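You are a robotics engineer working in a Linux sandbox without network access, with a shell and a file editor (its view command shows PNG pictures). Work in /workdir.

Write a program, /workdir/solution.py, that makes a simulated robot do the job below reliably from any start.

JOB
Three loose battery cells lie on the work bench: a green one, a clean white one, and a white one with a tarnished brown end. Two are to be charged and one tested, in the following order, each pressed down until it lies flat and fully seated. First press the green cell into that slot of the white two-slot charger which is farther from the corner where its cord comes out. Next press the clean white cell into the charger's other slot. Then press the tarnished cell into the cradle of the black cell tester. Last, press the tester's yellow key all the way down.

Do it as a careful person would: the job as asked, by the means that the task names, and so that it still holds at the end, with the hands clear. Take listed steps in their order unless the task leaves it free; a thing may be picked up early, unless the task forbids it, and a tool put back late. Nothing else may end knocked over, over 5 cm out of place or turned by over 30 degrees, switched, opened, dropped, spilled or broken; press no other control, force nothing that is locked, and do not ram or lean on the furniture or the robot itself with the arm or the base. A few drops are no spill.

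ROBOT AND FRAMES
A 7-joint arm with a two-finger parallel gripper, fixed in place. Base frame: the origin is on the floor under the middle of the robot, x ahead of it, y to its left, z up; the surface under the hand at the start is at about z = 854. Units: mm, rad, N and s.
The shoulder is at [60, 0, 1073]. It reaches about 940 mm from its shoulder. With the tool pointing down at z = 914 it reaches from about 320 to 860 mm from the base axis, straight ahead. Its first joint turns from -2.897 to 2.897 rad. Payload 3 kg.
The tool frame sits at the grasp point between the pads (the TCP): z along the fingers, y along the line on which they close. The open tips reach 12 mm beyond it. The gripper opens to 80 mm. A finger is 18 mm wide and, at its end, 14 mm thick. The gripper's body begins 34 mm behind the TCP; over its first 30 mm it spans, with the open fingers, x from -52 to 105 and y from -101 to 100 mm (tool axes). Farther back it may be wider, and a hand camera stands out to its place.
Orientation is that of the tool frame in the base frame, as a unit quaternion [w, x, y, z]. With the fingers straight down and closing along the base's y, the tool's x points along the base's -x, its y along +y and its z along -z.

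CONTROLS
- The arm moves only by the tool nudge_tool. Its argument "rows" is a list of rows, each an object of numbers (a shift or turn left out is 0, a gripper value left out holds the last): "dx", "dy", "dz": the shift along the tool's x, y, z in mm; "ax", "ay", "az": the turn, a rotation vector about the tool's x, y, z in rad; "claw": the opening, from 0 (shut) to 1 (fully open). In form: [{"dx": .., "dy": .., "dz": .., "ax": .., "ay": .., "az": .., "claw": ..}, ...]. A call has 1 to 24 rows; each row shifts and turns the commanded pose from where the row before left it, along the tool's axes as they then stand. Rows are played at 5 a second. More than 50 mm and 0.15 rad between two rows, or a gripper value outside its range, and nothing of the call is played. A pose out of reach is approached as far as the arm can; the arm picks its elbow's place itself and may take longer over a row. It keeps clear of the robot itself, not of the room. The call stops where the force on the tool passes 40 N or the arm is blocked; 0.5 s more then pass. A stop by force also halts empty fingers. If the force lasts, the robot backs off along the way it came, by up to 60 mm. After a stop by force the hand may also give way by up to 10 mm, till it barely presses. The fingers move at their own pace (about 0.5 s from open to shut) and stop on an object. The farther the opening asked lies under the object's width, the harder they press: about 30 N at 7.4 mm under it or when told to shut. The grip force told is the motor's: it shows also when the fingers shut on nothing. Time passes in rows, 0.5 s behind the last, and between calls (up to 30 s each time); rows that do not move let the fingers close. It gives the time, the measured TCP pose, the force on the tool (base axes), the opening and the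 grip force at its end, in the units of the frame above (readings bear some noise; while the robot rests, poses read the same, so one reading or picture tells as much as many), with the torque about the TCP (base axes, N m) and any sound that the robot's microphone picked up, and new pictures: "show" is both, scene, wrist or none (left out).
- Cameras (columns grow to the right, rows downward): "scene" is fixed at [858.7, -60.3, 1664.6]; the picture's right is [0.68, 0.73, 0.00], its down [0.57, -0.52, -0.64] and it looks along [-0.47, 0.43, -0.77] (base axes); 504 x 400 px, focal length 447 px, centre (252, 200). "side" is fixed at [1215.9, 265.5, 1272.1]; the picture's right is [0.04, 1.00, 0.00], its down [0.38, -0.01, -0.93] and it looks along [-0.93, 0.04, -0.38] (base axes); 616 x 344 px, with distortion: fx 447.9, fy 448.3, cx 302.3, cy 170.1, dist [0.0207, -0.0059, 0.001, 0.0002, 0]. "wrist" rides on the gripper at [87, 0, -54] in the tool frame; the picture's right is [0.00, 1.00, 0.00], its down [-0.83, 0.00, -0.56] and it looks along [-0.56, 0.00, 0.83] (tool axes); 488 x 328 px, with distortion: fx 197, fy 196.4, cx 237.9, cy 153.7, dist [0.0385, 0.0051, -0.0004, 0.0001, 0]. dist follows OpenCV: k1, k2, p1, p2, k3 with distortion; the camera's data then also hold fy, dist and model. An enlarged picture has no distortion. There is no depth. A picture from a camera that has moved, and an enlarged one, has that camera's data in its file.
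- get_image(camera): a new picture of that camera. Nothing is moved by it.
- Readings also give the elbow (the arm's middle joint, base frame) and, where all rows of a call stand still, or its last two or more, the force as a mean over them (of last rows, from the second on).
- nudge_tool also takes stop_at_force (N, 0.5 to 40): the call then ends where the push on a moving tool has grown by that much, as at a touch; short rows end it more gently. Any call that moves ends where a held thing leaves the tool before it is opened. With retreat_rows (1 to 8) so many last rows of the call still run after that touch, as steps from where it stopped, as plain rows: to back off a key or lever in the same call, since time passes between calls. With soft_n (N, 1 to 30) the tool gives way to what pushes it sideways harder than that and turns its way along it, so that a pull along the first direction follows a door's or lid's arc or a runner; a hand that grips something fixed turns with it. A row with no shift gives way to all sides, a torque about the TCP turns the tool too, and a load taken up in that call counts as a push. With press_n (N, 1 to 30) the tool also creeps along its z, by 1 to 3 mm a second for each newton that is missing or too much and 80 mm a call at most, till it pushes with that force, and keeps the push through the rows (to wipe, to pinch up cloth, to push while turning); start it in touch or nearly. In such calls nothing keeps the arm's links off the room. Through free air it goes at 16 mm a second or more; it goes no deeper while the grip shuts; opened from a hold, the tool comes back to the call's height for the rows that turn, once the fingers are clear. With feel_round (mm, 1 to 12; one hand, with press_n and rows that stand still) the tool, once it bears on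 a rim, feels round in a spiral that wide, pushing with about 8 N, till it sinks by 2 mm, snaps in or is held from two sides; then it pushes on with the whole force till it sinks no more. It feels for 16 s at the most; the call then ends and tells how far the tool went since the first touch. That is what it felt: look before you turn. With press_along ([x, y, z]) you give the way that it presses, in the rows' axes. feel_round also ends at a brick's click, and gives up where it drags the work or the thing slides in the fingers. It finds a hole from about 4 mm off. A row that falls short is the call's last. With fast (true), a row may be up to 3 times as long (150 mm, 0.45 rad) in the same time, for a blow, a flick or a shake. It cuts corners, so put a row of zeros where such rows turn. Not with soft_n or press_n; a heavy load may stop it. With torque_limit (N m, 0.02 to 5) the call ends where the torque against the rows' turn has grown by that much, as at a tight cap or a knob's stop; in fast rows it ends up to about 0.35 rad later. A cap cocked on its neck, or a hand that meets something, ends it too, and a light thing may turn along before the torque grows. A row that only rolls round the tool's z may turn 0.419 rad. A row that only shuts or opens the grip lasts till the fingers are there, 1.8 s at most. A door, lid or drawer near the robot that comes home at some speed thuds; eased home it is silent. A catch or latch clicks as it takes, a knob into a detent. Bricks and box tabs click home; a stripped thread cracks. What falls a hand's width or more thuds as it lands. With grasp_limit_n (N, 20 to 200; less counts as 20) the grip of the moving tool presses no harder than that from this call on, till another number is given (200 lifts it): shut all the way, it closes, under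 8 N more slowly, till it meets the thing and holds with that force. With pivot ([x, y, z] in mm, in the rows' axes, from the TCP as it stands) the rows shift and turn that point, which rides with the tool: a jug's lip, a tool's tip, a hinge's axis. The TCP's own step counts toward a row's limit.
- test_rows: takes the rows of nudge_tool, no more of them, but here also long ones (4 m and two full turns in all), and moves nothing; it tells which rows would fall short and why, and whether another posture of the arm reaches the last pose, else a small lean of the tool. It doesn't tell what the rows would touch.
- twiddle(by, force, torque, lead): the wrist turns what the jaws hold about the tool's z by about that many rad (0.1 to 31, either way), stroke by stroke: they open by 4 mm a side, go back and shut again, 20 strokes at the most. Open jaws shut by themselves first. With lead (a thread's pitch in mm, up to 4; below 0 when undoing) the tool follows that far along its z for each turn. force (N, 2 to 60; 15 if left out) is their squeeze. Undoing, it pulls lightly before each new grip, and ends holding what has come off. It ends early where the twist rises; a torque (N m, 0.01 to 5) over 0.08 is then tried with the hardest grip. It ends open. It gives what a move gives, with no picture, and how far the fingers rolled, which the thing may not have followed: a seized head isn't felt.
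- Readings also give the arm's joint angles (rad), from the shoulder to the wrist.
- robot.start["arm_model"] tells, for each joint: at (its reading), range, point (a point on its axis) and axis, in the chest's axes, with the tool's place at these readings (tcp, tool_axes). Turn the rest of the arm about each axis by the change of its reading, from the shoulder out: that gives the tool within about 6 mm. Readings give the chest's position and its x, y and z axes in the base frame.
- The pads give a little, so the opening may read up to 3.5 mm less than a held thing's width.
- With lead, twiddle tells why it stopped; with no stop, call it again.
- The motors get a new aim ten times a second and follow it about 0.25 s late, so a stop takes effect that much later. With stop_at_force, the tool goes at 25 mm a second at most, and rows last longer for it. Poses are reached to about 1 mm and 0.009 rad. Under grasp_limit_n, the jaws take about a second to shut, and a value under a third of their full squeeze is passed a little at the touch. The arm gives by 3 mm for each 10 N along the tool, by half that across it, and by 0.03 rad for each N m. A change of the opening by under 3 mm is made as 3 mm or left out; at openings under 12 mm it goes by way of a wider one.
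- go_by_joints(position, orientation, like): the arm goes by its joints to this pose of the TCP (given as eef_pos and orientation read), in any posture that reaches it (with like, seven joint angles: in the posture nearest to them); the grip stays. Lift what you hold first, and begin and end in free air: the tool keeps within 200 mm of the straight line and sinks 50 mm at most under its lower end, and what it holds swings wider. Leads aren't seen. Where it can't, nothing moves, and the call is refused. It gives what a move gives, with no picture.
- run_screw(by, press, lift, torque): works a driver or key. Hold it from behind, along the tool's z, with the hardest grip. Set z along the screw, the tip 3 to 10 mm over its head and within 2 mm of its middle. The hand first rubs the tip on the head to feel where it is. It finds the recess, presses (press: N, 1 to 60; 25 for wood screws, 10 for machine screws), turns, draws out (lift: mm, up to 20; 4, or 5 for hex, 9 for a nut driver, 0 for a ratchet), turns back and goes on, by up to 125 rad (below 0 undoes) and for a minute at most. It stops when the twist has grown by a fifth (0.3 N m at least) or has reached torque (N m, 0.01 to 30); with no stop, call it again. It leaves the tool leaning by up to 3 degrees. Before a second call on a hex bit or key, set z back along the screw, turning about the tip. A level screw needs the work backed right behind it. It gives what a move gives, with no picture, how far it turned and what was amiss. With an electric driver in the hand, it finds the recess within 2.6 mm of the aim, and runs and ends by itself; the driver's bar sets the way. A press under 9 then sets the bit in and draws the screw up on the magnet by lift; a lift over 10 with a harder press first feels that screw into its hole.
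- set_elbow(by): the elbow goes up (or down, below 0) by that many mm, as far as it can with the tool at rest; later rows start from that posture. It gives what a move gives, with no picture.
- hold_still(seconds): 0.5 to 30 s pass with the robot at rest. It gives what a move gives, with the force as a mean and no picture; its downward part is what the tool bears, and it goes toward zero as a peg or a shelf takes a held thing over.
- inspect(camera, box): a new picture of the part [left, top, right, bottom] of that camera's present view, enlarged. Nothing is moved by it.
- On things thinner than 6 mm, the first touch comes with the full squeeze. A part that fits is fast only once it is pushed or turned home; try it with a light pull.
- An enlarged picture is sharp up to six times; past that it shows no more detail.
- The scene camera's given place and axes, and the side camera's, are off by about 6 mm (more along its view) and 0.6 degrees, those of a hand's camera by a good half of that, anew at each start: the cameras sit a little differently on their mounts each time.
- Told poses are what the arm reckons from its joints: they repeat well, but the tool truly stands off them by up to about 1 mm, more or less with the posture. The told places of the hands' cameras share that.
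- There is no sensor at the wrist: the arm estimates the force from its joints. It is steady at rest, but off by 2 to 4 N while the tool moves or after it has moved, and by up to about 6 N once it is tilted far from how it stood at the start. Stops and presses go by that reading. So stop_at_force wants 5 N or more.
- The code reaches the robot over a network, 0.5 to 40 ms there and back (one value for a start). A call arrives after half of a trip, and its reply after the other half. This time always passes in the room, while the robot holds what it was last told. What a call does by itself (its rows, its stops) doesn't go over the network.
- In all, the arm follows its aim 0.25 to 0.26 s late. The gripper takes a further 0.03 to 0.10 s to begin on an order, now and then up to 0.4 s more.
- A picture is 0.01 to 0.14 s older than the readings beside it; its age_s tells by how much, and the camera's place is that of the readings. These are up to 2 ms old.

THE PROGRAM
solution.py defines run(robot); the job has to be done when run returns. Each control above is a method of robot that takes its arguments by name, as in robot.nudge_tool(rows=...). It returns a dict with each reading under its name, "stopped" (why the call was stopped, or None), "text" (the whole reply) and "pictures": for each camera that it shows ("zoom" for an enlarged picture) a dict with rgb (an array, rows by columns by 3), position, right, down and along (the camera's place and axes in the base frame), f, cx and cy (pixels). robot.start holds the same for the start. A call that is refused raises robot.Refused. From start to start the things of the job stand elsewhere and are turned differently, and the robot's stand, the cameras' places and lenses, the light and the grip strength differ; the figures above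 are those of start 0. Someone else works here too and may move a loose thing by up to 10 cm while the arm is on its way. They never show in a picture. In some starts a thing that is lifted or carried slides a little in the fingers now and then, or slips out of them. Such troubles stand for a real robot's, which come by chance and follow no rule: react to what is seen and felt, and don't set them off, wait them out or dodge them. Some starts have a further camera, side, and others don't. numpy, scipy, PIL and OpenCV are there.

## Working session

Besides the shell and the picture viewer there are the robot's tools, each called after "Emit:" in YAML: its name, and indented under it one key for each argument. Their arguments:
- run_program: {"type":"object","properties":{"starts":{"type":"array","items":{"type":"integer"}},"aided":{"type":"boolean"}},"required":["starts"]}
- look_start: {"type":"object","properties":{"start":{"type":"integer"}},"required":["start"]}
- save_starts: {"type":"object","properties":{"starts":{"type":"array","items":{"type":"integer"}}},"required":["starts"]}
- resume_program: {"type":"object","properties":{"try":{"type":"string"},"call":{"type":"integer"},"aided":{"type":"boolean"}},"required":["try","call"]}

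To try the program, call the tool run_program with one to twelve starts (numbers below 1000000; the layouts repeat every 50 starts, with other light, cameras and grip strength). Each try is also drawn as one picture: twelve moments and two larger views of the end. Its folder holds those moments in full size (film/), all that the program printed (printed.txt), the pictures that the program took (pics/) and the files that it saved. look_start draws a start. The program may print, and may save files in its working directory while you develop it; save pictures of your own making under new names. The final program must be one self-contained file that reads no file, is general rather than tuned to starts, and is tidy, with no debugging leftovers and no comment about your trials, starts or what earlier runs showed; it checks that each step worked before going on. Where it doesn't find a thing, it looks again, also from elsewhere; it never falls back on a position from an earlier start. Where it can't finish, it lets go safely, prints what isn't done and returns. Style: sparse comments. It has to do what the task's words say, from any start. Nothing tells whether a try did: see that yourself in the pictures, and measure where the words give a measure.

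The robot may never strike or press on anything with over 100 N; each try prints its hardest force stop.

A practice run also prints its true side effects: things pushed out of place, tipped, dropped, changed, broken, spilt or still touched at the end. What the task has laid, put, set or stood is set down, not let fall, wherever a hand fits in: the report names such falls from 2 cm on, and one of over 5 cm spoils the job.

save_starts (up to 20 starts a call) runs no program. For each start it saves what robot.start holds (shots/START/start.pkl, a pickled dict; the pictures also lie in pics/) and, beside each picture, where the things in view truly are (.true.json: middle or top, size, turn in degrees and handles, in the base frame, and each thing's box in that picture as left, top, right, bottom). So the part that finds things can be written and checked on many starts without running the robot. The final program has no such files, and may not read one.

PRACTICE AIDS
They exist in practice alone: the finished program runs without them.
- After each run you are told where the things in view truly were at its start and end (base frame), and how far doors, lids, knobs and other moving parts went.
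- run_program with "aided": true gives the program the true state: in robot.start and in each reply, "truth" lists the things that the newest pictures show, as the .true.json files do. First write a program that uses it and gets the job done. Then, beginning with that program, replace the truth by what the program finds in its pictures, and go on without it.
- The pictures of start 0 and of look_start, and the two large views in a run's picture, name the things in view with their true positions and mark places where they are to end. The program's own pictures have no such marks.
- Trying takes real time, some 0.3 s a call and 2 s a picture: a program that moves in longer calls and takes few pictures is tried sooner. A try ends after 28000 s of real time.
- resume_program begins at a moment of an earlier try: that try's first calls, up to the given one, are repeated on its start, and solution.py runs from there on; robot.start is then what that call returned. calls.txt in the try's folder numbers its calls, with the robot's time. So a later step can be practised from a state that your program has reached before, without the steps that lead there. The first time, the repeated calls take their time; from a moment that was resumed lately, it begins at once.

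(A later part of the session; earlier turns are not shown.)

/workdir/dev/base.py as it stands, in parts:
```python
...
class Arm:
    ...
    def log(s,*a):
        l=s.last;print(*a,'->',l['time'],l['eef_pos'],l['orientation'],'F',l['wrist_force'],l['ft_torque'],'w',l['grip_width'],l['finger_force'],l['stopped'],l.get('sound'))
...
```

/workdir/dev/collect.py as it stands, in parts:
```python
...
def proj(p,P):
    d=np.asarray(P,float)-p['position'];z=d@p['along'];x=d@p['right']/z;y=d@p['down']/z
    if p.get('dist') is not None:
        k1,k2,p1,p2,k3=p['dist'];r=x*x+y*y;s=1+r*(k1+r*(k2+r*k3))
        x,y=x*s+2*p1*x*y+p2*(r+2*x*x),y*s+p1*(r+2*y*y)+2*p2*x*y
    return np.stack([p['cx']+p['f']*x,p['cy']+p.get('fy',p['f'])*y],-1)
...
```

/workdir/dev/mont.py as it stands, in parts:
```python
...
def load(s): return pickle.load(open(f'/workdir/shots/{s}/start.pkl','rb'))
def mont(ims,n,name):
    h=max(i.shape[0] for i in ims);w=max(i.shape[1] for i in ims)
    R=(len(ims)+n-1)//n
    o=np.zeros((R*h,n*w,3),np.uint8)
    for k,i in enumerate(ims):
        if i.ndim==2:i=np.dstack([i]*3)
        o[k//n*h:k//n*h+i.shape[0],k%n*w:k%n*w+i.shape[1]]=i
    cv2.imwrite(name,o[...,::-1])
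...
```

View /workdir/dev/a.png

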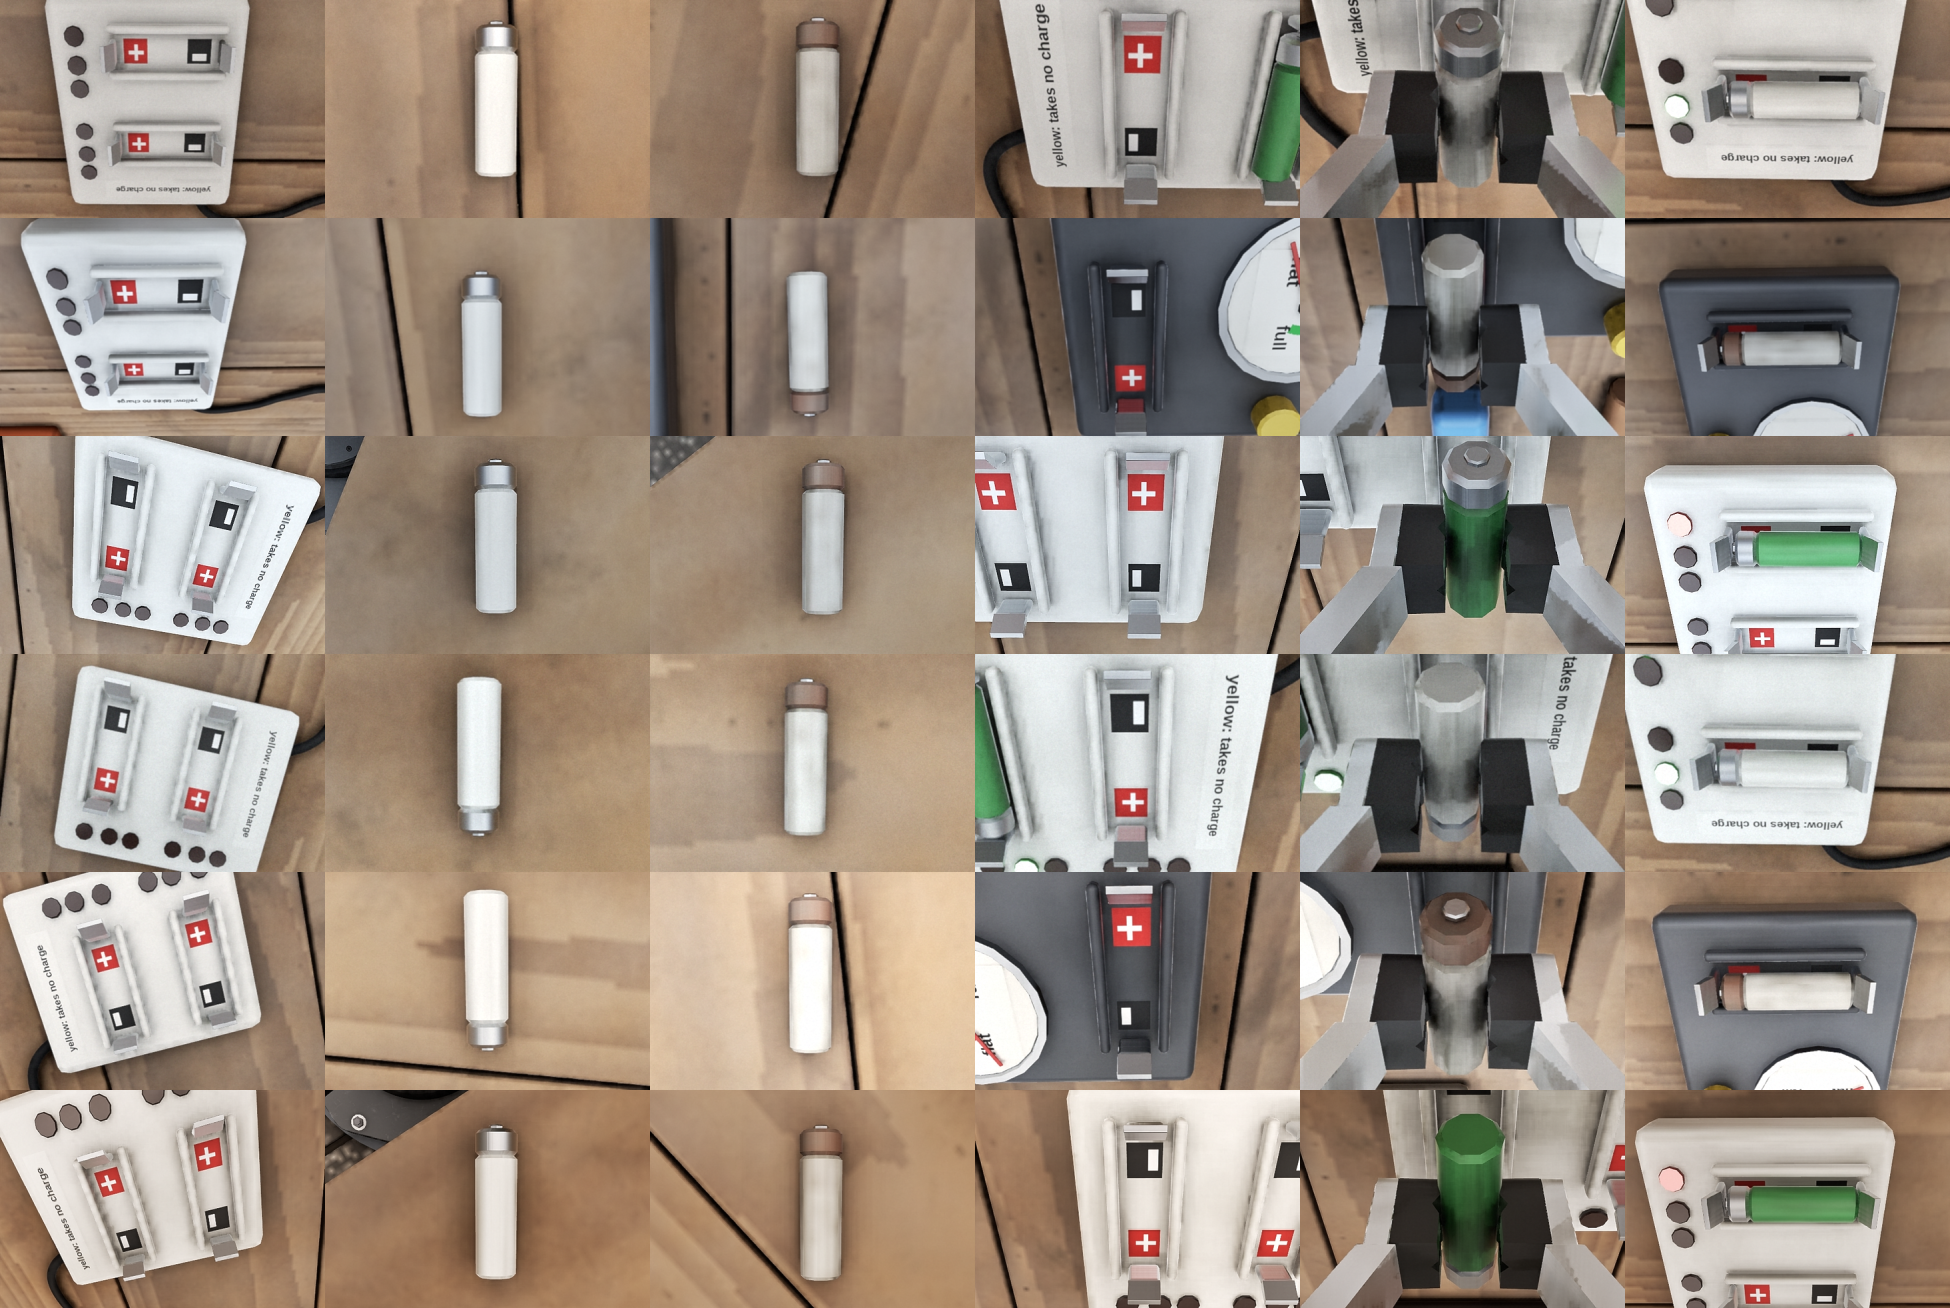

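```bash
cd /workdir; cat > dev/geo.py <<'E'
import pickle,sys,numpy as np,cv2
sys.path.insert(0,'/workdir/dev')
from mont import *
from collect import proj,Rot
def ortho(p,c,yaw,hw,hh,res):
    u,v=np.meshgrid(np.arange(-hw,hw+1e-6,res),np.arange(hh,-hh-1e-6,-res))
    P=np.array(c)+u[...,None]*[np.cos(yaw),np.sin(yaw),0]+v[...,None]*[-np.sin(yaw),np.cos(yaw),0]
    m=(proj(p,P)-.5).astype(np.float32);o=cv2.remap(p['rgb'],m[...,0],m[...,1],cv2.INTER_CUBIC)
    for x in range(-100,101,10):
        for y in range(-100,101,10):cv2.circle(o,(int((x+hw)/res),int((hh-y)/res)),3 if x==y==0 else 1,(0,100,255),-1)
    return o
for s in range(1,7):
    D=pickle.load(open(f'runs/006_start{s}/d.pkl','rb'));o=[]
    for d in D:
        if d['tag'][:-1] in('grip','lift','slot','hover','in'):
            c=min([t for t in d['truth'] if t['name'].endswith(' cell')],key=lambda t:np.linalg.norm(t['centre']-d['pos']))
            R=Rot.from_quat(d['q'],scalar_first=True).as_matrix();e=R.T@(c['centre']-d['pos']);o.append(f"{d['tag'][0]}{e[0]:.0f},{e[2]:.0f},{c['tilt']}")
    print(s,*o)
D=pickle.load(open(f'runs/006_start4/d.pkl','rb'))
g=lambda t:[d for d in D if d['tag']==t]
T=lambda d,n:[t for t in d['truth'] if t['name']==n]
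I=[]
d=g('cal')[3];b=T(d,'front charger bay')[0];I+=[ortho(d['pic'],b['top'],np.radians(b['yaw']),30,20,.1),ortho(g('cal')[0]['pic'],b['top'],np.radians(b['yaw']),150,100,.5)]
d=g('tester')[0];b=T(d,'tester cradle')[0];I+=[ortho(d['pic'],b['top'],np.radians(b['yaw']),150,110,.5)]
for k in range(3):
    d=g(f'top{k}')[0];c=min([t for t in d['truth'] if t['name'].endswith(' cell')],key=lambda t:np.linalg.norm(t['centre']-d['P']));I+=[ortho(d['pic'],c['centre'],np.radians(c['yaw']),30,20,.1)]
mont(I,3,'dev/a.png')
E
python3 dev/geo.py; python3 - <<'E'
import json,numpy as np
U=[];O=[]
for s in range(38):
    T=json.load(open(f'/workdir/shots/{s}/pics/000_scene.true.json'))['things']
    b=[t for t in T if t['name']=='front charger bay'][0];y=np.radians(b['yaw']);R=np.array([[np.cos(y),np.sin(y)],[-np.sin(y),np.cos(y)]])
    f=lambda t:R@(np.array(t.get('centre',t.get('top')))[:2]-b['top'][:2])
    U.append([f(t) for t in T if t['name'].endswith(' cell')]);O.append([f(t) for n in('back charger bay','tester cradle','cell tester test key') for t in T if t['name']==n])
U=np.array(U);O=np.array(O);print(U.min(0).round(),U.max(0).round());print(O.mean(0),O.std(0),(O[:,2]-O[:,1]).mean(0))
E
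```

```text
1 g-0,8,0 l-1,8,0 s-1,10,0 h-0,10,0 i0,10,0 g0,8,0 l-1,8,0 s-0,8,0 h-1,8,0 i-1,9,0 g0,8,0 l-0,8,0 s1,8,0 h0,7,1 i-0,7,1
2 g-1,8,0 l-1,8,1 s-1,7,1 h-2,8,0 i-2,7,0 g1,8,0 l-0,8,0 s1,9,0 h0,9,0 i0,9,0 g0,8,1 l-0,10,0 s-0,11,0 h-1,11,1 i-1,11,0
3 g1,8,0 l0,8,0 s1,8,1 h1,7,0 i1,8,0 g1,8,0 l0,9,0 s1,8,0 h1,8,0 i1,8,0 g-0,8,0 l-1,8,0 s0,9,1 h0,10,0 i0,9,0
4 g0,8,0 l1,8,1 s1,12,1 h1,12,1 i1,12,0 g0,8,1 l-0,9,0 s0,11,0 h0,11,0 i0,11,0 g-0,8,1 l1,9,1 s1,8,1 h1,9,1 i0,9,1
5 g0,8,0 l-0,8,0 s-0,8,0 h-0,8,0 i-0,8,0 g1,8,1 l0,7,0 s0,7,0 h-0,7,0 i-0,7,1 g0,8,0 l-1,8,0 s-0,7,0 h0,8,0 i-0,8,0
6 g0,8,0 l0,8,1 s0,8,1 h-1,8,1 i-1,8,0 g0,8,0 l-0,8,1 s0,7,0 h-0,7,1 i-0,7,0 g0,9,0 l1,8,0 s0,8,0 h0,8,0 i-0,8,0
[[-269. -296.]
 [ -91. -327.]
 [ 208. -326.]] [[  84.   36.]
 [ 181. -116.]
 [ 351.  -34.]]
[[ 3.18433189e-02  4.99866832e+01]
 [ 2.09934178e+02 -2.49504002e+01]
 [ 2.43037598e+02  3.49968071e+01]] [[0.46658912 0.37296557]
 [0.46011827 1.0693343 ]
 [0.38270604 1.29281415]] [33.10341985 59.94720729]
```

View /workdir/dev/a.png

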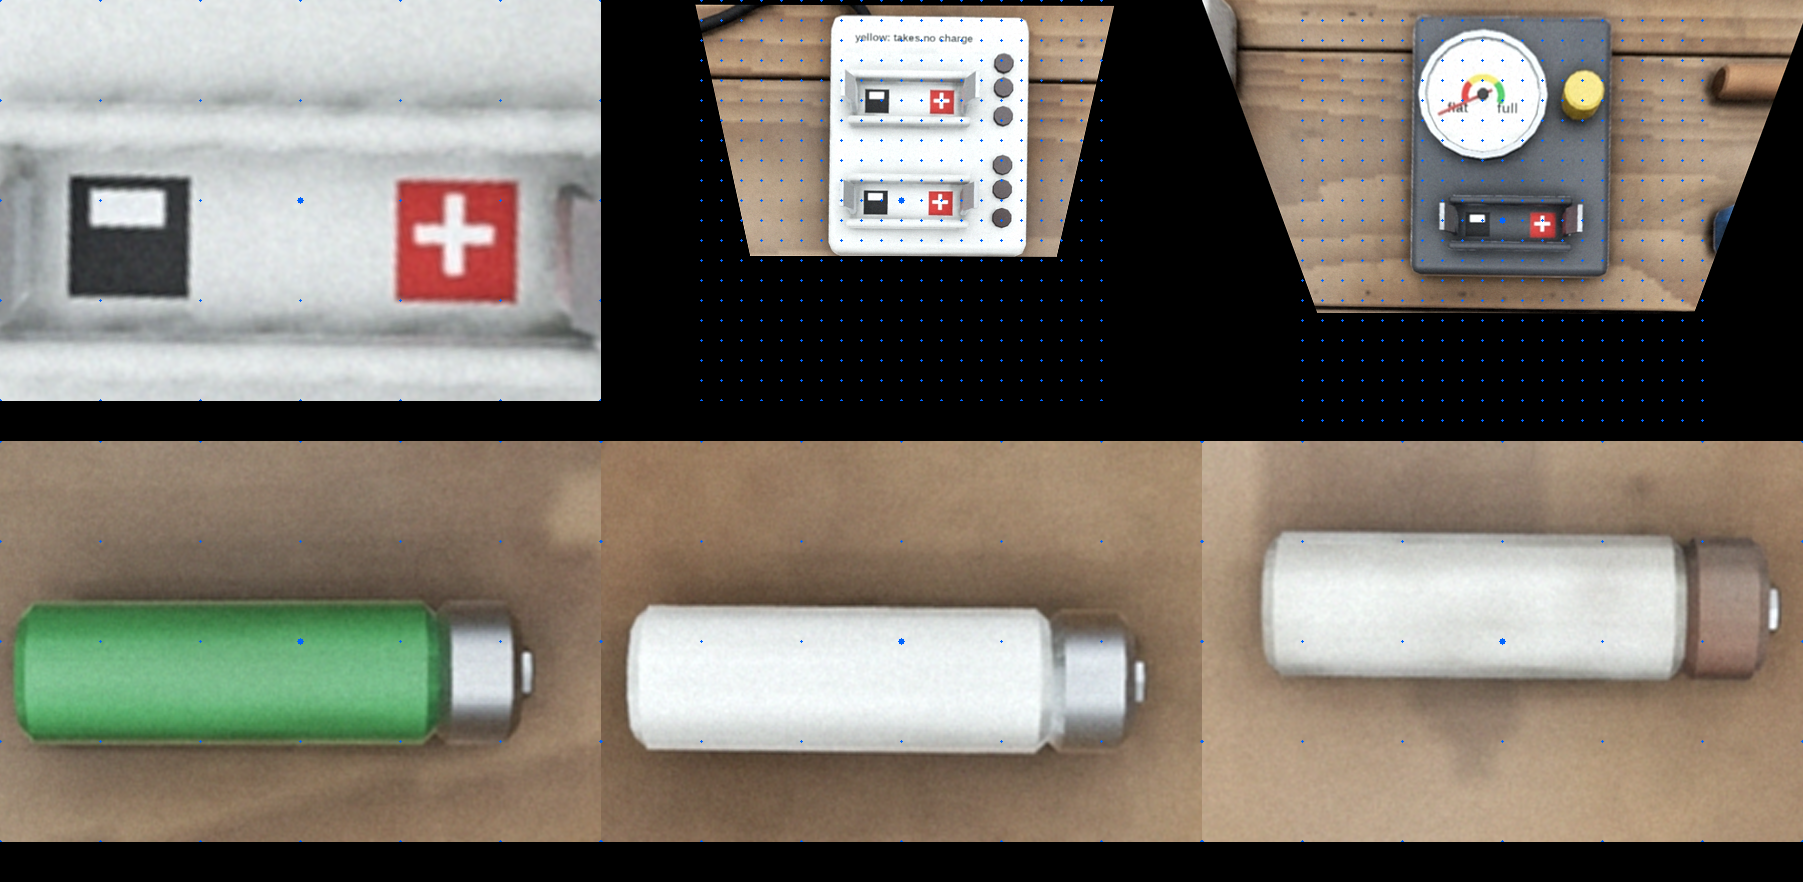

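```bash
cd /workdir; cat > dev/vis.py <<'E'
"""Seat three battery cells in a charger and a tester, then press the tester's key."""
from dataclasses import dataclass

import cv2
import numpy as np
from scipy.optimize import least_squares
from scipy.spatial.transform import Rotation

UP = np.array([0.0, 0.0, 1.0])
SHOULDER = np.array([60.0, 0.0, 1073.0])
HAND_CAMERA = np.array([87.0, 0.0, -54.0])
NOMINAL_BENCH = 854.0
TIP = 12.4
FULL_OPENING = 80.0

RADIUS = 7.0
HALF_LENGTH = 25.0
SLEEVE = 42.0
RAIL = 6.0
LABEL_OFFSET = 16.0
KEY = (33.0, 60.0, 13.0)
KEY_TRAVEL = 5.0


def heading(yaw):
    return np.array([np.cos(yaw), np.sin(yaw), 0.0])


def wrap(angle):
    return (angle + np.pi) % (2 * np.pi) - np.pi


def flat_distance(a, b):
    return float(np.hypot(a[0] - b[0], a[1] - b[1]))


def at_height(point, z):
    return np.array([point[0], point[1], z])


@dataclass
class Frame:
    """A level frame; for cells and slots, u runs towards the plus end."""
    origin: np.ndarray
    yaw: float = 0.0

    def at(self, u=0.0, v=0.0, h=0.0):
        outer = np.multiply.outer
        return (self.origin + outer(u, heading(self.yaw))
                + outer(v, heading(self.yaw + np.pi / 2)) + outer(h, UP))

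    def local(self, point):
        offset = point - self.origin
        return offset @ heading(self.yaw), offset @ heading(self.yaw + np.pi / 2)

    def moved(self, u=0.0, v=0.0, h=0.0, turn=0.0):
        return Frame(self.at(u, v, h), self.yaw + turn)


@dataclass
class Device:
    """Measures are taken from the middle of the first slot's floor."""
    name: str
    height: float
    outline: tuple
    shade: int
    slots: tuple
    discs: tuple
    frame: Frame = None

    def covers(self, point, margin=0.0):
        u, v = self.frame.local(point)
        u0, v0, u1, v1 = self.outline
        return (u0 - margin < u) & (u < u1 + margin) & (v0 - margin < v) & (v < v1 + margin)


def make_charger():
    """The cord leaves the corner at (-40, 95), so the first slot is the one farther from it."""
    lamps = tuple((47, slot + v, 4.5, (80, 70, 70)) for slot in (0, 50) for v in (-7, 7, 19))
    return Device("charger", 26.0, (-40, -25, 60, 95), 225, (0.0, 50.0), lamps)


def make_tester():
    discs = ((-13, 62, 31, (235, 235, 235)), (KEY[0], KEY[1], 9, (235, 205, 90)))
    return Device("tester", 22.0, (-50, -25, 50, 105), 75, (0.0,), discs)


# ---------------------------------------------------------------- pictures

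class View:
    """A picture with its camera; mount corrects the camera's place and axes."""

    def __init__(self, picture, mount=None):
        self.picture = picture
        self.rgb = np.asarray(picture["rgb"], np.float32)
        self.position = np.array(picture["position"], float)
        self.axes = np.column_stack([picture[k] for k in ("right", "down", "along")])
        if mount is not None:
            self.position = self.position + self.axes @ mount[:3]
            self.axes = self.axes @ Rotation.from_rotvec(mount[3:]).as_matrix()

    def project(self, points):
        local = (points - self.position) @ self.axes
        depth = np.maximum(local[..., 2], 1e-3)
        x, y = np.clip(local[..., 0] / depth, -3, 3), np.clip(local[..., 1] / depth, -3, 3)
        lens = self.picture
        if lens.get("dist") is not None:
            k1, k2, p1, p2, k3 = lens["dist"]
            r = x * x + y * y
            gain = 1 + r * (k1 + r * (k2 + r * k3))
            x, y = (x * gain + 2 * p1 * x * y + p2 * (r + 2 * x * x),
                    y * gain + p1 * (r + 2 * y * y) + 2 * p2 * x * y)
        return np.stack([lens["cx"] + lens["f"] * x,
                         lens["cy"] + (lens.get("fy") or lens["f"]) * y], -1)

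    def sample(self, points, blur=0.0):
        """Colours at a 2-D array of points, and which of them are in the picture."""
        pixels = (self.project(points) - 0.5).astype(np.float32)
        rgb = cv2.GaussianBlur(self.rgb, (0, 0), blur) if blur > 0.5 else self.rgb
        colours = cv2.remap(rgb, pixels, None, cv2.INTER_LINEAR, borderMode=cv2.BORDER_REPLICATE)
        return colours, ((pixels >= 0) & (pixels < rgb.shape[1::-1])).all(-1)


class Plan:
    """A picture laid onto a frame's plane: columns run along u, rows along v."""

    def __init__(self, view, frame, half_u, half_v, step):
        self.frame, self.step = frame, step
        self.us, self.vs = axis(half_u, step), axis(half_v, step)
        self.points = frame.at(*np.meshgrid(self.us, self.vs))
        pixels = step * view.picture["f"] / np.linalg.norm(frame.origin - view.position)
        self.rgb, self.seen = view.sample(self.points, 0.4 * pixels)

    def colour(self, u0, u1, v0, v1):
        rows, columns = (self.vs >= v0) & (self.vs <= v1), (self.us >= u0) & (self.us <= u1)
        return np.median(self.rgb[np.ix_(rows, columns)], (0, 1))


def axis(half, step):
    count = round(half / step)
    return np.arange(-count, count + 1) * step


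def warmth(rgb):
    return (rgb[..., 0] - rgb[..., 2]) / (rgb[..., 0] + rgb[..., 2] + 30)


def greenness(rgb):
    return np.log((rgb[..., 1] + 20) / (np.maximum(rgb[..., 0], rgb[..., 2]) + 20))


def whiteness(rgb):
    return np.log(rgb.min(-1) + 20)


def correlate(image, template):
    return cv2.matchTemplate(np.float32(image), np.float32(template), cv2.TM_CCOEFF_NORMED)


def vertex(values, i):
    """Index of the peak at i, between the samples."""
    if 0 < i < len(values) - 1:
        bend = values[i - 1] - 2 * values[i] + values[i + 1]
        if bend < 0:
            return i + (values[i - 1] - values[i + 1]) / (2 * bend)
    return float(i)


def peak(scores, step):
    """The best score and its (u, v) from the middle of the array."""
    row, column = np.unravel_index(np.argmax(scores), scores.shape)
    return (float(scores[row, column]),
            (vertex(scores[row], column) - (scores.shape[1] - 1) / 2) * step,
            (vertex(scores[:, column], row) - (scores.shape[0] - 1) / 2) * step)


# ---------------------------------------------------------------- charger and tester

def draw_device(device, yaw, step):
    u0, v0, u1, v1 = device.outline
    x, y = np.meshgrid(axis(84, step), axis(84, step))
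    u = (u0 + u1) / 2 + x * np.cos(yaw) + y * np.sin(yaw)
    v = (v0 + v1) / 2 - x * np.sin(yaw) + y * np.cos(yaw)
    image = np.full(u.shape + (3,), (170, 135, 105), np.float32)
    image[(u > u0) & (u < u1) & (v > v0) & (v < v1)] = device.shade
    for disc_u, disc_v, radius, colour in device.discs:
        image[np.hypot(u - disc_u, v - disc_v) < radius] = colour
    for slot in device.slots:
        for end, colour in ((1, (205, 80, 80)), (-1, (70, 70, 70))):
            image[(abs(u - end * LABEL_OFFSET) < 6) & (abs(v - slot) < 6)] = colour
    return cv2.GaussianBlur(image, (0, 0), 0.8)


def spot_device(view, device, centre, reach, step):
    """Score and rough frame of the best match for the device round centre."""
    plan = Plan(view, Frame(centre), reach + 84, reach + 84, step)
    if not plan.seen.any():
        return 0.0, Frame(centre)
    plan.rgb[~plan.seen] = np.median(plan.rgb[plan.seen], 0)
    grain = np.random.default_rng(0).normal(0, 3, plan.rgb.shape)  # keeps blank areas from matching
    cues = ((0.5, lambda rgb: rgb[..., 1]), (0.3, warmth), (0.2, greenness))
    images = [cue(plan.rgb + grain) for _, cue in cues]
    matches = []
    for yaw in np.radians(np.arange(0, 360, 6)):
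        template = draw_device(device, yaw, step)
        scores = sum(weight * correlate(image, cue(template))
                     for image, (weight, cue) in zip(images, cues))
        matches.append(peak(scores, step) + (yaw,))
    score, x, y, yaw = max(matches)
    u0, v0, u1, v1 = device.outline
    return score, Frame(plan.frame.at(x, y), yaw).moved(-(u0 + u1) / 2, -(v0 + v1) / 2)


def draw_label(end, step):
    u, v = np.meshgrid(axis(5.4, step), axis(5.4, step))

    def bar(half_u, half_v, middle=0.0):
        return (np.clip((half_u - abs(u)) / step + 0.5, 0, 1)
                * np.clip((half_v - abs(v - middle)) / step + 0.5, 0, 1))

    sign = np.maximum(bar(4, 1, 0.6), bar(1, 4, 0.6)) if end > 0 else bar(3.7, 1.9, 2.9)
    return cv2.GaussianBlur(sign, (0, 0), 0.3 / step)


def find_labels(view, slot, reach=12.0):
    """Middles of the minus and plus labels of an empty slot, or None."""
    step, found = 0.2, []
    for end in (-1, 1):
        plan = Plan(view, slot.moved(end * LABEL_OFFSET), reach + 5.4, reach + 5.4, step)
        score, u, v = peak(correlate(plan.rgb[..., 1], draw_label(end, step)), step)
        if score < 0.65:
            return None
        found.append(plan.frame.at(u, v))
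    return found if abs(flat_distance(*found) - 2 * LABEL_OFFSET) < 4 else None


def measure_slot(view, slot):
    for reach in (12.0, 2.0):
        labels = find_labels(view, slot, reach)
        if labels is None:
            return None
        minus, plus = labels
        slot = Frame((minus + plus) / 2, np.arctan2(*(plus - minus)[1::-1]))
    return slot


def fit_mount(sightings, frame):
    """The hand camera's mounting error and a device's frame, from (picture, (u, v), pixel)."""
    def errors(x):
        fitted, misses = Frame(x[6:9], x[9]), [x[:3] / 4.0, x[3:6] / 0.006]
        for picture, place, pixel in sightings:
            view, point = View(picture, x[:6]), fitted.at(*place)
            mm_per_pixel = np.linalg.norm(point - view.position) / picture["f"]
            misses.append((view.project(point) - pixel) * mm_per_pixel / 0.3)
        return np.concatenate(misses)

    fit = least_squares(errors, np.r_[np.zeros(6), frame.origin, frame.yaw], loss="soft_l1",
                        f_scale=2.0, x_scale=[1, 1, 1, 0.01, 0.01, 0.01, 1, 1, 1, 0.01])
    return fit.x[:6], Frame(fit.x[6:9], fit.x[9]), 0.3 * float(np.median(abs(fit.fun[6:])))


# ---------------------------------------------------------------- cells

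def spot_cells(view, centre, reach, cue, step=2.0):
    """(score, frame) of cell-sized bars that stand out on all four sides, best first."""
    plan = Plan(view, Frame(centre), reach + 40, reach + 40, step)
    image = np.float32(cue(plan.rgb))
    size = image.shape[::-1]
    middle = ((size[0] - 1) / 2, (size[1] - 1) / 2)
    best, best_yaw = np.zeros_like(image), np.zeros_like(image)
    for degrees in range(0, 180, 10):
        turn = cv2.getRotationMatrix2D(middle, degrees, 1)
        patches = cv2.blur(cv2.warpAffine(image, turn, size, borderMode=cv2.BORDER_REPLICATE),
                           (round(10 / step) | 1, round(6 / step) | 1))

        def around(places):
            return [np.roll(patches, (round(v / step), round(u / step)), (0, 1)) for u, v in places]

        inside = np.min(around((u, v) for u in (-14, 0, 14) for v in (-2, 2)), 0)
        beside = np.max(around((u, v) for u in (-14, 0, 14) for v in (-16, 16)), 0)
        beyond = np.max(around(((-38, 0), (38, 0))), 0)
        scores = cv2.warpAffine(inside - np.maximum(beside, beyond), turn, size,
                                flags=cv2.INTER_LINEAR | cv2.WARP_INVERSE_MAP)
        best_yaw[scores > best] = np.radians(degrees)
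        best = np.maximum(best, scores)
    u, v = np.meshgrid(plan.us, plan.vs)
    best[~plan.seen | (np.hypot(u, v) > reach)] = 0
    found = []
    while best.max() > 0.06 and len(found) < 30:
        i = np.unravel_index(np.argmax(best), best.shape)
        found.append((float(best[i]), Frame(plan.points[i], float(best_yaw[i]))))
        best[np.hypot(u - u[i], v - v[i]) < 18] = 0
    return found
E
cat > dev/t1.py <<'E'
import sys,time;sys.path.insert(0,'/workdir/dev')
from vis import *
from mont import *
np.set_printoptions(precision=1,suppress=True,linewidth=200)
for s in range(38):
  o=[]
  for cam in('scene','side'):
    d=load(s);T=json.load(open(f'/workdir/shots/{s}/pics/000_scene.true.json'))['things'];v=View(d['pictures'][cam]);t0=time.time()
    for dev,n in((make_charger(),'front charger bay'),(make_tester(),'tester cradle')):
        b=[t for t in T if t['name']==n][0]
        sc,f=spot_device(v,dev,at_height(SHOULDER,854+dev.height),900,4)
        o.append(f"{sc:.2f}/{flat_distance(f.origin,b['top']):.0f}/{np.degrees(wrap(f.yaw-np.radians(b['yaw']))):.0f}")
    C=[t['centre'] for t in T if t['name'].endswith(' cell')]
    b=[t for t in T if t['name']=='front charger bay'][0];F=Frame(np.array(b['top']),np.radians(b['yaw']))
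    for cue in(greenness,whiteness):
        L=[(sc,f) for sc,f in spot_cells(v,F.at(50,-150,861-b['top'][2]),550,cue) if -400<F.local(f.origin)[1]<130 and -380<F.local(f.origin)[0]<500]
        o.append(','.join(f"{'GWT'[int(np.argmin(D))] if min(D)<40 else 'x'}{sc*100:.0f}" for sc,f in L[:4] for D in[[flat_distance(f.origin,c) for c in C]]))
    o.append('|')
  print(s,*o)
print(time.time()-t0)
E
python3 dev/t1.py
cat > dev/t2.py <<'E'
import sys,time;sys.path.insert(0,'/workdir/dev')
from vis import *
from mont import *
np.set_printoptions(precision=2,suppress=True,linewidth=200)
M={}
for s in range(1,7):
    D=pickle.load(open(f'runs/006_start{s}/d.pkl','rb'));g=lambda t:[d for d in D if d['tag']==t]
    d=g('calwide')[0];b=[t for t in d['truth'] if t['name']=='front charger bay'][0];dev=make_charger()
    sc,f=spot_device(View(d['pic']),dev,at_height(b['top'],880),150,2)
    S=[]
    for d in g('cal'):
        v=View(d['pic'])
        for sl in dev.slots:
            L=find_labels(v,f.moved(v=sl),16)
            if L:S+=[(d['pic'],(e*LABEL_OFFSET,sl),v.project(p)) for e,p in zip((-1,1),L)]
    m,F,e=fit_mount(S,f);M[s]=m,F
    d=g('tester')[0];b2=[t for t in d['truth'] if t['name']=='tester cradle'][0]
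    F2=measure_slot(View(d['pic'],m),Frame(at_height(b2['top'],F.origin[2]-4),F.yaw))
    print(s,round(sc,2),len(S),m[:3],np.degrees(m[3:]),round(e,3),np.array(F.local(b['top'])),round(F.origin[2]-b['top'][2],2),round(np.degrees(wrap(F.yaw))-b['yaw'],2),np.array(F2.local(b2['top'])),np.array(F.local(F2.origin)),round(np.degrees(wrap(F2.yaw-F.yaw)),2))
pickle.dump(M,open('dev/M.pkl','wb'))
E
python3 dev/t2.py
```

```text
0 0.83/15/0 0.78/7/0 G41,W12,T10 W50,T42,x12,x12 | 0.69/17/0 0.67/8/0 G31,W9,T8 W38,T30,x19,x16 |
1 0.81/9/4 0.68/5/-2 G50,W14,x9,T9 W60,T30,x20,x19 | 0.73/29/4 0.67/114/-86 G49,W11,T6 W44,T22,x14,x14 |
2 0.85/5/2 0.73/7/-4 G39,W14,T11,x7 W56,T51,x27,G21 | 0.69/6/2 0.63/6/2 G29,T7 W36,T33,x24,x15 |
3 0.82/2/1 0.67/6/1 G28 W41,T33,x19,x14 | 0.63/10/1 0.61/4/1 G23,W7 W31,T26,x22,x15 |
4 0.82/19/-2 0.74/22/-2 G46,W15,T10,x10 W60,T39,x24,x22 | 0.70/23/4 0.70/14/-2 G35,W8,T8,x7 x35,T29,W26,x25 |
5 0.72/10/1 0.69/11/1 G33,W7,T6 W31,T30,x12,x10 | 0.62/70/-179 0.43/975/79 G10 W18,T16,x9,x8 |
6 0.81/32/-2 0.73/27/-2 G39,W14,T9 W51,T30,x21,x14 | 0.74/71/178 0.57/36/4 W33,W10,T7 W39,x33,x33,T28 |
7 0.84/3/0 0.74/3/0 G49,W19,T17 W52,T51,x20,x17 | 0.73/11/0 0.71/6/0 G26,x8,T7,W6 T30,W22,x21,x15 |
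8 0.78/3/3 0.73/4/3 G34,T8,W8 W48,T37,x17,x12 | 0.70/9/3 0.63/81/-81 G49,W15,x7,T6 W55,T24,x22,x19 |
9 0.78/9/2 0.75/9/2 G39,W12,T11,x6 W50,T41,x18,x15 | 0.67/58/-178 0.60/114/-76 G37,W8,x8 W44,x37,x27,x24 |
10 0.84/9/-2 0.77/7/-2 G40,W18,T13 W60,T43,x23,x17 | 0.73/54/178 0.53/20/4 G29,W12,x8,T8 W42,x34,x31,T27 |
11 0.84/12/2 0.79/11/2 G39,W10,T9 W47,T35,x26,x12 | 0.72/12/2 0.65/68/-76 G40,W10,T7 W38,T29,x15,x13 |
12 0.77/8/2 0.75/7/2 G41,W18,T12 W59,T44,x15,x13 | 0.67/1/2 0.69/5/2 G43,W11,T9 W46,T34,x25,x23 |
13 0.81/13/0 0.70/15/0 G48,W11,T10,x8 W44,T36,x17,x9 | 0.67/13/0 0.66/17/0 G42,W7 W38,T26,x14,x12 |
14 0.77/11/2 0.77/6/2 G46,W17,T13 W60,T43,x19,x16 | 0.70/38/2 0.65/27/2 G35,W11,T9,x7 x68,W43,T31,x19 |
15 0.77/7/1 0.71/2/1 G32,W11,T9 W48,T35,x26,x20 | 0.63/19/1 0.53/12/1 G25,W8,T7,x6 W31,T27,x24,x15 |
16 0.82/17/0 0.72/20/0 G51,W18,T15,x8 W64,T54,x15,x13 | 0.64/32/0 0.61/21/6 G14,W9,T7 x58,W34,T29,x26 |
17 0.80/15/-2 0.71/15/4 G34,W11,T8,x8 W50,T29,x27,x23 | 0.71/6/-2 0.68/11/-2 G38,W10,T8 W39,T28,x16,x15 |
18 0.85/9/-1 0.79/12/-1 G49,W14,T11,x7 W57,T43,x25,x16 | 0.63/18/-1 0.59/7/-1 G18,W6,T6 x30,W28,T23,x21 |
19 0.74/10/0 0.63/8/0 G28,W8,T8 W34,T32,x17,x10 | 0.55/60/-90 0.55/11/0 G18 x27,W23,T22,x13 |
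20 0.83/24/0 0.78/18/0 G45,T11,W11 W49,T47,x20,x12 | 0.74/68/-180 0.54/18/6 G39,T8,W8,x7 W35,x32,T31,x23 |
21 0.82/11/3 0.75/11/3 G47,W19,T12 W57,T39,x20,x11 | 0.66/305/93 0.46/908/87 G19,W8,T7 x46,W27,T21,x20 |
22 0.81/15/2 0.74/12/2 G42,W16,T12 W51,T40,x15,x14 | 0.79/7/2 0.65/12/-4 G50,W15,T11,x6 W49,T39,x17,x13 |
23 0.88/9/3 0.80/6/-3 G51,W17,T12,x8 W60,T36,x25,x18 | 0.67/1527/-99 0.65/7/3 G22,W10,T8,x6 W35,T28,x26,x19 |
24 0.87/3/0 0.81/2/0 G51,T15,W7 W61,T48,x27,x16 | 0.67/74/-174 0.57/16/0 G29,W9,T8,x7 W38,T26,x17,x16 |
25 0.86/5/0 0.80/6/0 G42,W15,T14 W66,T55,x20,G15 | 0.77/8/0 0.70/75/-78 G42,T11,x8,W6 W42,T42,x21,x16 |
26 0.80/10/-2 0.69/11/-8 G53,W19,T14,x7 W70,T41,x20,x18 | 0.76/6/-2 0.75/6/-2 G51,W15,T11,x6 W54,T37,x18,x18 |
27 0.86/4/0 0.75/4/0 G50,W17,T11,x7 W74,T46,x21,x16 | 0.69/4/0 0.67/7/0 G32,T8,W8 W49,T34,x17,x16 |
28 0.86/7/1 0.81/12/1 G48,W16,T13,x8 W62,T49,x27,x25 | 0.62/70/-179 0.48/800/85 G21,W7 x33,W26,x25,T23 |
29 0.76/9/-1 0.65/9/5 G32,T11,W8 T39,W35,x15,x10 | 0.65/1281/-7 0.62/11/5 G24,G12,G10,W8 W41,T33,x18,x17 |
30 0.69/5/-3 0.66/0/3 G29,W11,T9 W22,T20,x15,x12 | 0.73/16/-3 0.56/22/-9 G43,W10,G7 W42,T20,x16,x15 |
31 0.80/8/0 0.67/8/-6 G47,W15,T12,x7 W48,T40,x16,x14 | 0.68/295/90 0.46/986/84 G19,T8 x34,x31,T25,x10 |
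32 0.82/1/0 0.70/5/0 G47,W14,T6 W50,T37,x15,x14 | 0.72/4/0 0.65/3/0 G28,W13,T12,x7 W37,T33,x21,x13 |
33 0.79/7/-2 0.69/6/4 G38,W13,T9 W46,T32,x11,x10 | 0.66/5/-2 0.64/9/-2 G30,W7,T7 W34,T23,x13,x11 |
34 0.79/13/2 0.73/15/-4 G39,W12,T10 W43,T30,x13,x10 | 0.63/27/2 0.62/18/2 G18 W26,T22,x14,x14 |
35 0.83/6/0 0.70/11/-6 G46,W14,T11,x8 W56,T42,x33,x19 | 0.66/36/-180 0.52/80/-72 G18,x11,W10 W43,x37,x33,x14 |
36 0.79/28/-2 0.67/22/-2 G28,W9,T6 W39,T23,x18,x14 | 0.65/30/-2 0.57/20/4 G26 W31,T15,x11,x11 |
37 0.81/71/-177 0.67/25/3 G29,W13,T9 W42,T30,x22,x22 | 0.63/27/-3 0.61/19/3 G13,W7,T6 x26,W26,T22,x20 |
1.524190902709961
1 0.78 22 [-0.4   3.41  2.38] [-0.06 -0.06 -0.37] 0.081 [-0.27  0.77] 0.33 -0.14 [0.23 0.44] [209.78 -25.5 ] 0.02
2 0.83 24 [ 2.83 -2.42 -8.55] [0.21 0.19 0.37] 0.066 [0.38 0.81] -0.18 0.47 [0.14 0.17] [209.65 -25.26] 0.34
3 0.8 24 [-1.97  3.84 -0.6 ] [0.18 0.14 0.02] 0.087 [ 0.75 -0.49] 0.33 0.23 [0.67 0.21] [210.02 -25.13] 0.32
4 0.8 24 [3.33 1.2  3.34] [ 0.13  0.   -0.03] 0.078 [ 0.11 -0.28] 1.03 -0.66 [-0.3   0.22] [209.92 -24.4 ] 0.18
5 0.85 24 [2.27 2.29 3.5 ] [ 0.08  0.21 -0.12] 0.08 [-0.07 -0.82] 1.96 0.69 [-0.08 -0.17] [209.76 -26.09] 0.13
6 0.81 24 [ 0.06 -1.32 -0.56] [-0.09 -0.43  0.01] 0.078 [-0.16 -0.42] 0.68 0.14 [ 0.13 -0.04] [209.86 -25.3 ] 0.18
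```

```bash
cd /workdir; cat >> dev/vis.py <<'E'


@dataclass
class Cell:
    kind: str
    frame: Frame
    clarity: float


def straighten(view, frame, cue, reach):
    """The frame shifted and turned onto the middle line between a sleeve's long edges."""
    step, stations = 0.2, np.arange(-12.0, 12.1, 3.0)
    plan = Plan(view, frame, 14, RADIUS + reach + 1, step)
    slope = np.gradient(cv2.GaussianBlur(cue(plan.rgb), (0, 0), 5, sigmaY=1.5), axis=0)
    spread = np.ones((7, 1), np.uint8)
    width = round(2 * RADIUS / step)
    pairs = np.minimum(cv2.dilate(slope, spread)[:-width], cv2.dilate(-slope, spread)[width:])
    middles = []
    for column in np.searchsorted(plan.us, stations):
        row = int(np.argmax(pairs[4:-4, column])) + 4
        edges = []
        for sign, near in ((1, row), (-1, row + width)):
            profile = sign * slope[:, column]
            edges.append(vertex(profile, near - 4 + int(np.argmax(profile[near - 4:near + 5]))))
        middles.append(plan.vs[0] + step * np.mean(edges))
    line = theilslopes(middles, stations, method="joint")
    scatter = np.median(abs(line.intercept + line.slope * stations - middles))
    return frame.moved(v=line.intercept, turn=np.arctan(line.slope)), scatter


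def centre_on_sleeve(view, frame, cue):
    """Uses the sleeve's flanks, where even a bright cap mirrors the bench."""
    step = 0.2
    plan = Plan(view, frame, SLEEVE / 2 + 14, 5.6, step)
    profile = cv2.GaussianBlur(cue(plan.rgb), (0, 0), 3)[abs(plan.vs) > 4.1].mean(0)
    slope, length = np.gradient(profile), round((SLEEVE - 1) / step)
    pairs = np.sqrt(np.maximum(slope[:-length], 0) * np.maximum(-slope[length:], 0))
    return frame.moved(plan.us[0] + step * (vertex(pairs, int(np.argmax(pairs))) + length / 2))


def cap_evidence(view, sleeve):
    """How plainly a cap's end and its bright nub show beyond the sleeve's end at +u."""
    plan = Plan(view, sleeve.moved(SLEEVE / 2), 13, 8, 0.2)
    light = cv2.GaussianBlur(whiteness(plan.rgb), (0, 0), 1)
    middle = light[abs(plan.vs) < 1.3].mean(0)
    flanks = np.max([light[abs(plan.vs - side) < 0.7].mean(0) for side in (-3.8, 3.8)], 0)
    nub = middle - np.maximum(flanks, np.roll(middle, -7))
    rim = flanks - np.roll(flanks, -8)
    return nub[abs(plan.us - 8.5) < 1.6].max(), rim[abs(plan.us - 6.2) < 1.3].max()


def measure_cell(view, rough):
    """The cell near a rough frame, in a close picture from straight above; None if none is."""
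    green = greenness(Plan(view, rough, 10, 3, 1).colour(-10, 10, -3, 3)) > 0.15
    cue = greenness if green else whiteness
    frame, _ = straighten(view, rough, cue, 6)
    frame = centre_on_sleeve(view, frame, cue)
    frame, scatter = straighten(view, frame, cue, 2)
    frame = centre_on_sleeve(view, frame, cue)
    return frame, scatter, green
E
sed -i 's/^from scipy.spatial.transform import Rotation/&\nfrom scipy.stats import theilslopes/' dev/vis.py
cat > dev/t3.py <<'E'
import sys,time;sys.path.insert(0,'/workdir/dev')
from vis import *
from mont import *
np.set_printoptions(precision=2,suppress=True,linewidth=200)
M=pickle.load(open('dev/M.pkl','rb'));A=[[],[],[]]
for k in range(3):
  for s in range(1,7):
    D=pickle.load(open(f'runs/006_start{s}/d.pkl','rb'));g=lambda t:[d for d in D if d['tag']==t][0];m,F=M[s]
    d=g(f'wide{k}');t=g(f'top{k}');c=min([x for x in d['truth'] if x['name'].endswith(' cell')],key=lambda x:np.linalg.norm(x['centre']-t['P']))
    L=spot_cells(View(d['pic'],m),at_height(t['P'],F.origin[2]-19.3),120,whiteness if k else greenness)
    f,sc,gr=measure_cell(View(t['pic'],m),L[0][1])
    if abs(wrap(f.yaw-np.radians(c['yaw'])))>1:f=f.moved(turn=np.pi)
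    v=View(t['pic'],m);p=Plan(v,f,35,12,.1);A[k].append(p.rgb)
    print(s,k,[round(a,2) for a,_ in L[:2]],np.array(f.local(c['centre'])),round(np.degrees(wrap(f.yaw-np.radians(c['yaw']))),1),round(sc,2),np.array(cap_evidence(v,f)),np.array(cap_evidence(v,f.moved(turn=np.pi))),np.array([warmth(p.colour(22.5,27,-2.5,2.5)),warmth(p.colour(-15,15,-3,3)),warmth(p.colour(-15,15,10,12)),greenness(p.colour(-15,15,-3,3))]))
I=[]
for a in A:
    o=np.mean(a,0).astype(np.uint8)
    for x in range(-30,31):cv2.line(o,(350+x*10,0),(350+x*10,45 if x%5==0 else 25),(0,0,255))
    I.append(o)
mont(I,1,'dev/a.png')
E
python3 dev/t3.py
```

```text
1 0 [0.54] [ 4.87 -0.5 ] 0.3 0.01 [0.68 0.88] [-0.03 -0.  ] [ 0.   -0.02  0.19  0.35]
2 0 [0.35] [ 4.17 -0.67] 0.0 0.01 [0.64 0.64] [-0.04  0.07] [-0.03 -0.08  0.15  0.23]
3 0 [0.32] [ 5.31 -1.37] -0.3 0.01 [0.56 0.61] [-0.03  0.02] [-0.03 -0.07  0.16  0.2 ]
4 0 [0.43] [ 5.53 -0.28] 0.0 0.01 [0.67 0.78] [-0.08 -0.  ] [-0.02 -0.06  0.13  0.29]
5 0 [0.37] [5.48 0.24] 0.1 0.0 [0.61 0.61] [-0.02 -0.05] [ 0.   -0.03  0.19  0.23]
6 0 [0.57, 0.19] [ 4.41 -0.22] 0.0 0.01 [0.62 0.61] [-0.01 -0.04] [0.02 0.02 0.27 0.33]
1 1 [0.68] [4.96 0.18] 0.4 0.01 [0.47 0.72] [-0.01 -0.01] [ 0.01  0.02  0.17 -0.02]
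2 1 [0.53] [4.36 0.39] -0.5 0.0 [0.53 0.56] [-0.01  0.02] [-0.03 -0.02  0.16 -0.02]
3 1 [0.51, 0.36] [4.49 0.07] 0.3 0.01 [0.7  0.78] [-0.02 -0.01] [-0.03 -0.02  0.13 -0.01]
4 1 [0.67] [4.44 0.48] -0.5 0.0 [0.72 0.61] [-0.02  0.04] [-0.03 -0.01  0.19 -0.  ]
5 1 [0.45] [ 4.08 -0.19] 0.7 0.01 [0.62 0.62] [-0.02  0.01] [ 0.    0.02  0.18 -0.01]
6 1 [0.65, 0.19] [ 5.46 -0.19] 0.1 0.0 [0.78 0.61] [-0.02 -0.03] [ 0.02  0.02  0.27 -0.02]
1 2 [0.45] [ 4.7  -0.58] 0.2 0.01 [0.63 0.31] [-0.01 -0.02] [ 0.15  0.03  0.18 -0.02]
2 2 [0.51, 0.07] [ 4.25 -0.54] 0.3 0.01 [0.58 0.19] [-0.09  0.01] [ 0.08 -0.02  0.12 -0.01]
3 2 [0.33] [5.09 0.83] 0.1 0.01 [0.66 0.17] [-0.01 -0.  ] [ 0.09 -0.01  0.15 -0.01]
4 2 [0.5] [ 4.38 -0.21] -0.6 0.0 [0.77 0.21] [-0.   -0.02] [ 0.11 -0.    0.13  0.01]
5 2 [0.32] [ 5.98 -0.24] 0.4 0.0 [0.4  0.28] [-0.07 -0.01] [ 0.1   0.    0.15 -0.  ]
6 2 [0.46] [5.37 0.1 ] -1.1 0.1 [0.67 0.23] [0.02 0.06] [ 0.18  0.04  0.22 -0.04]
```

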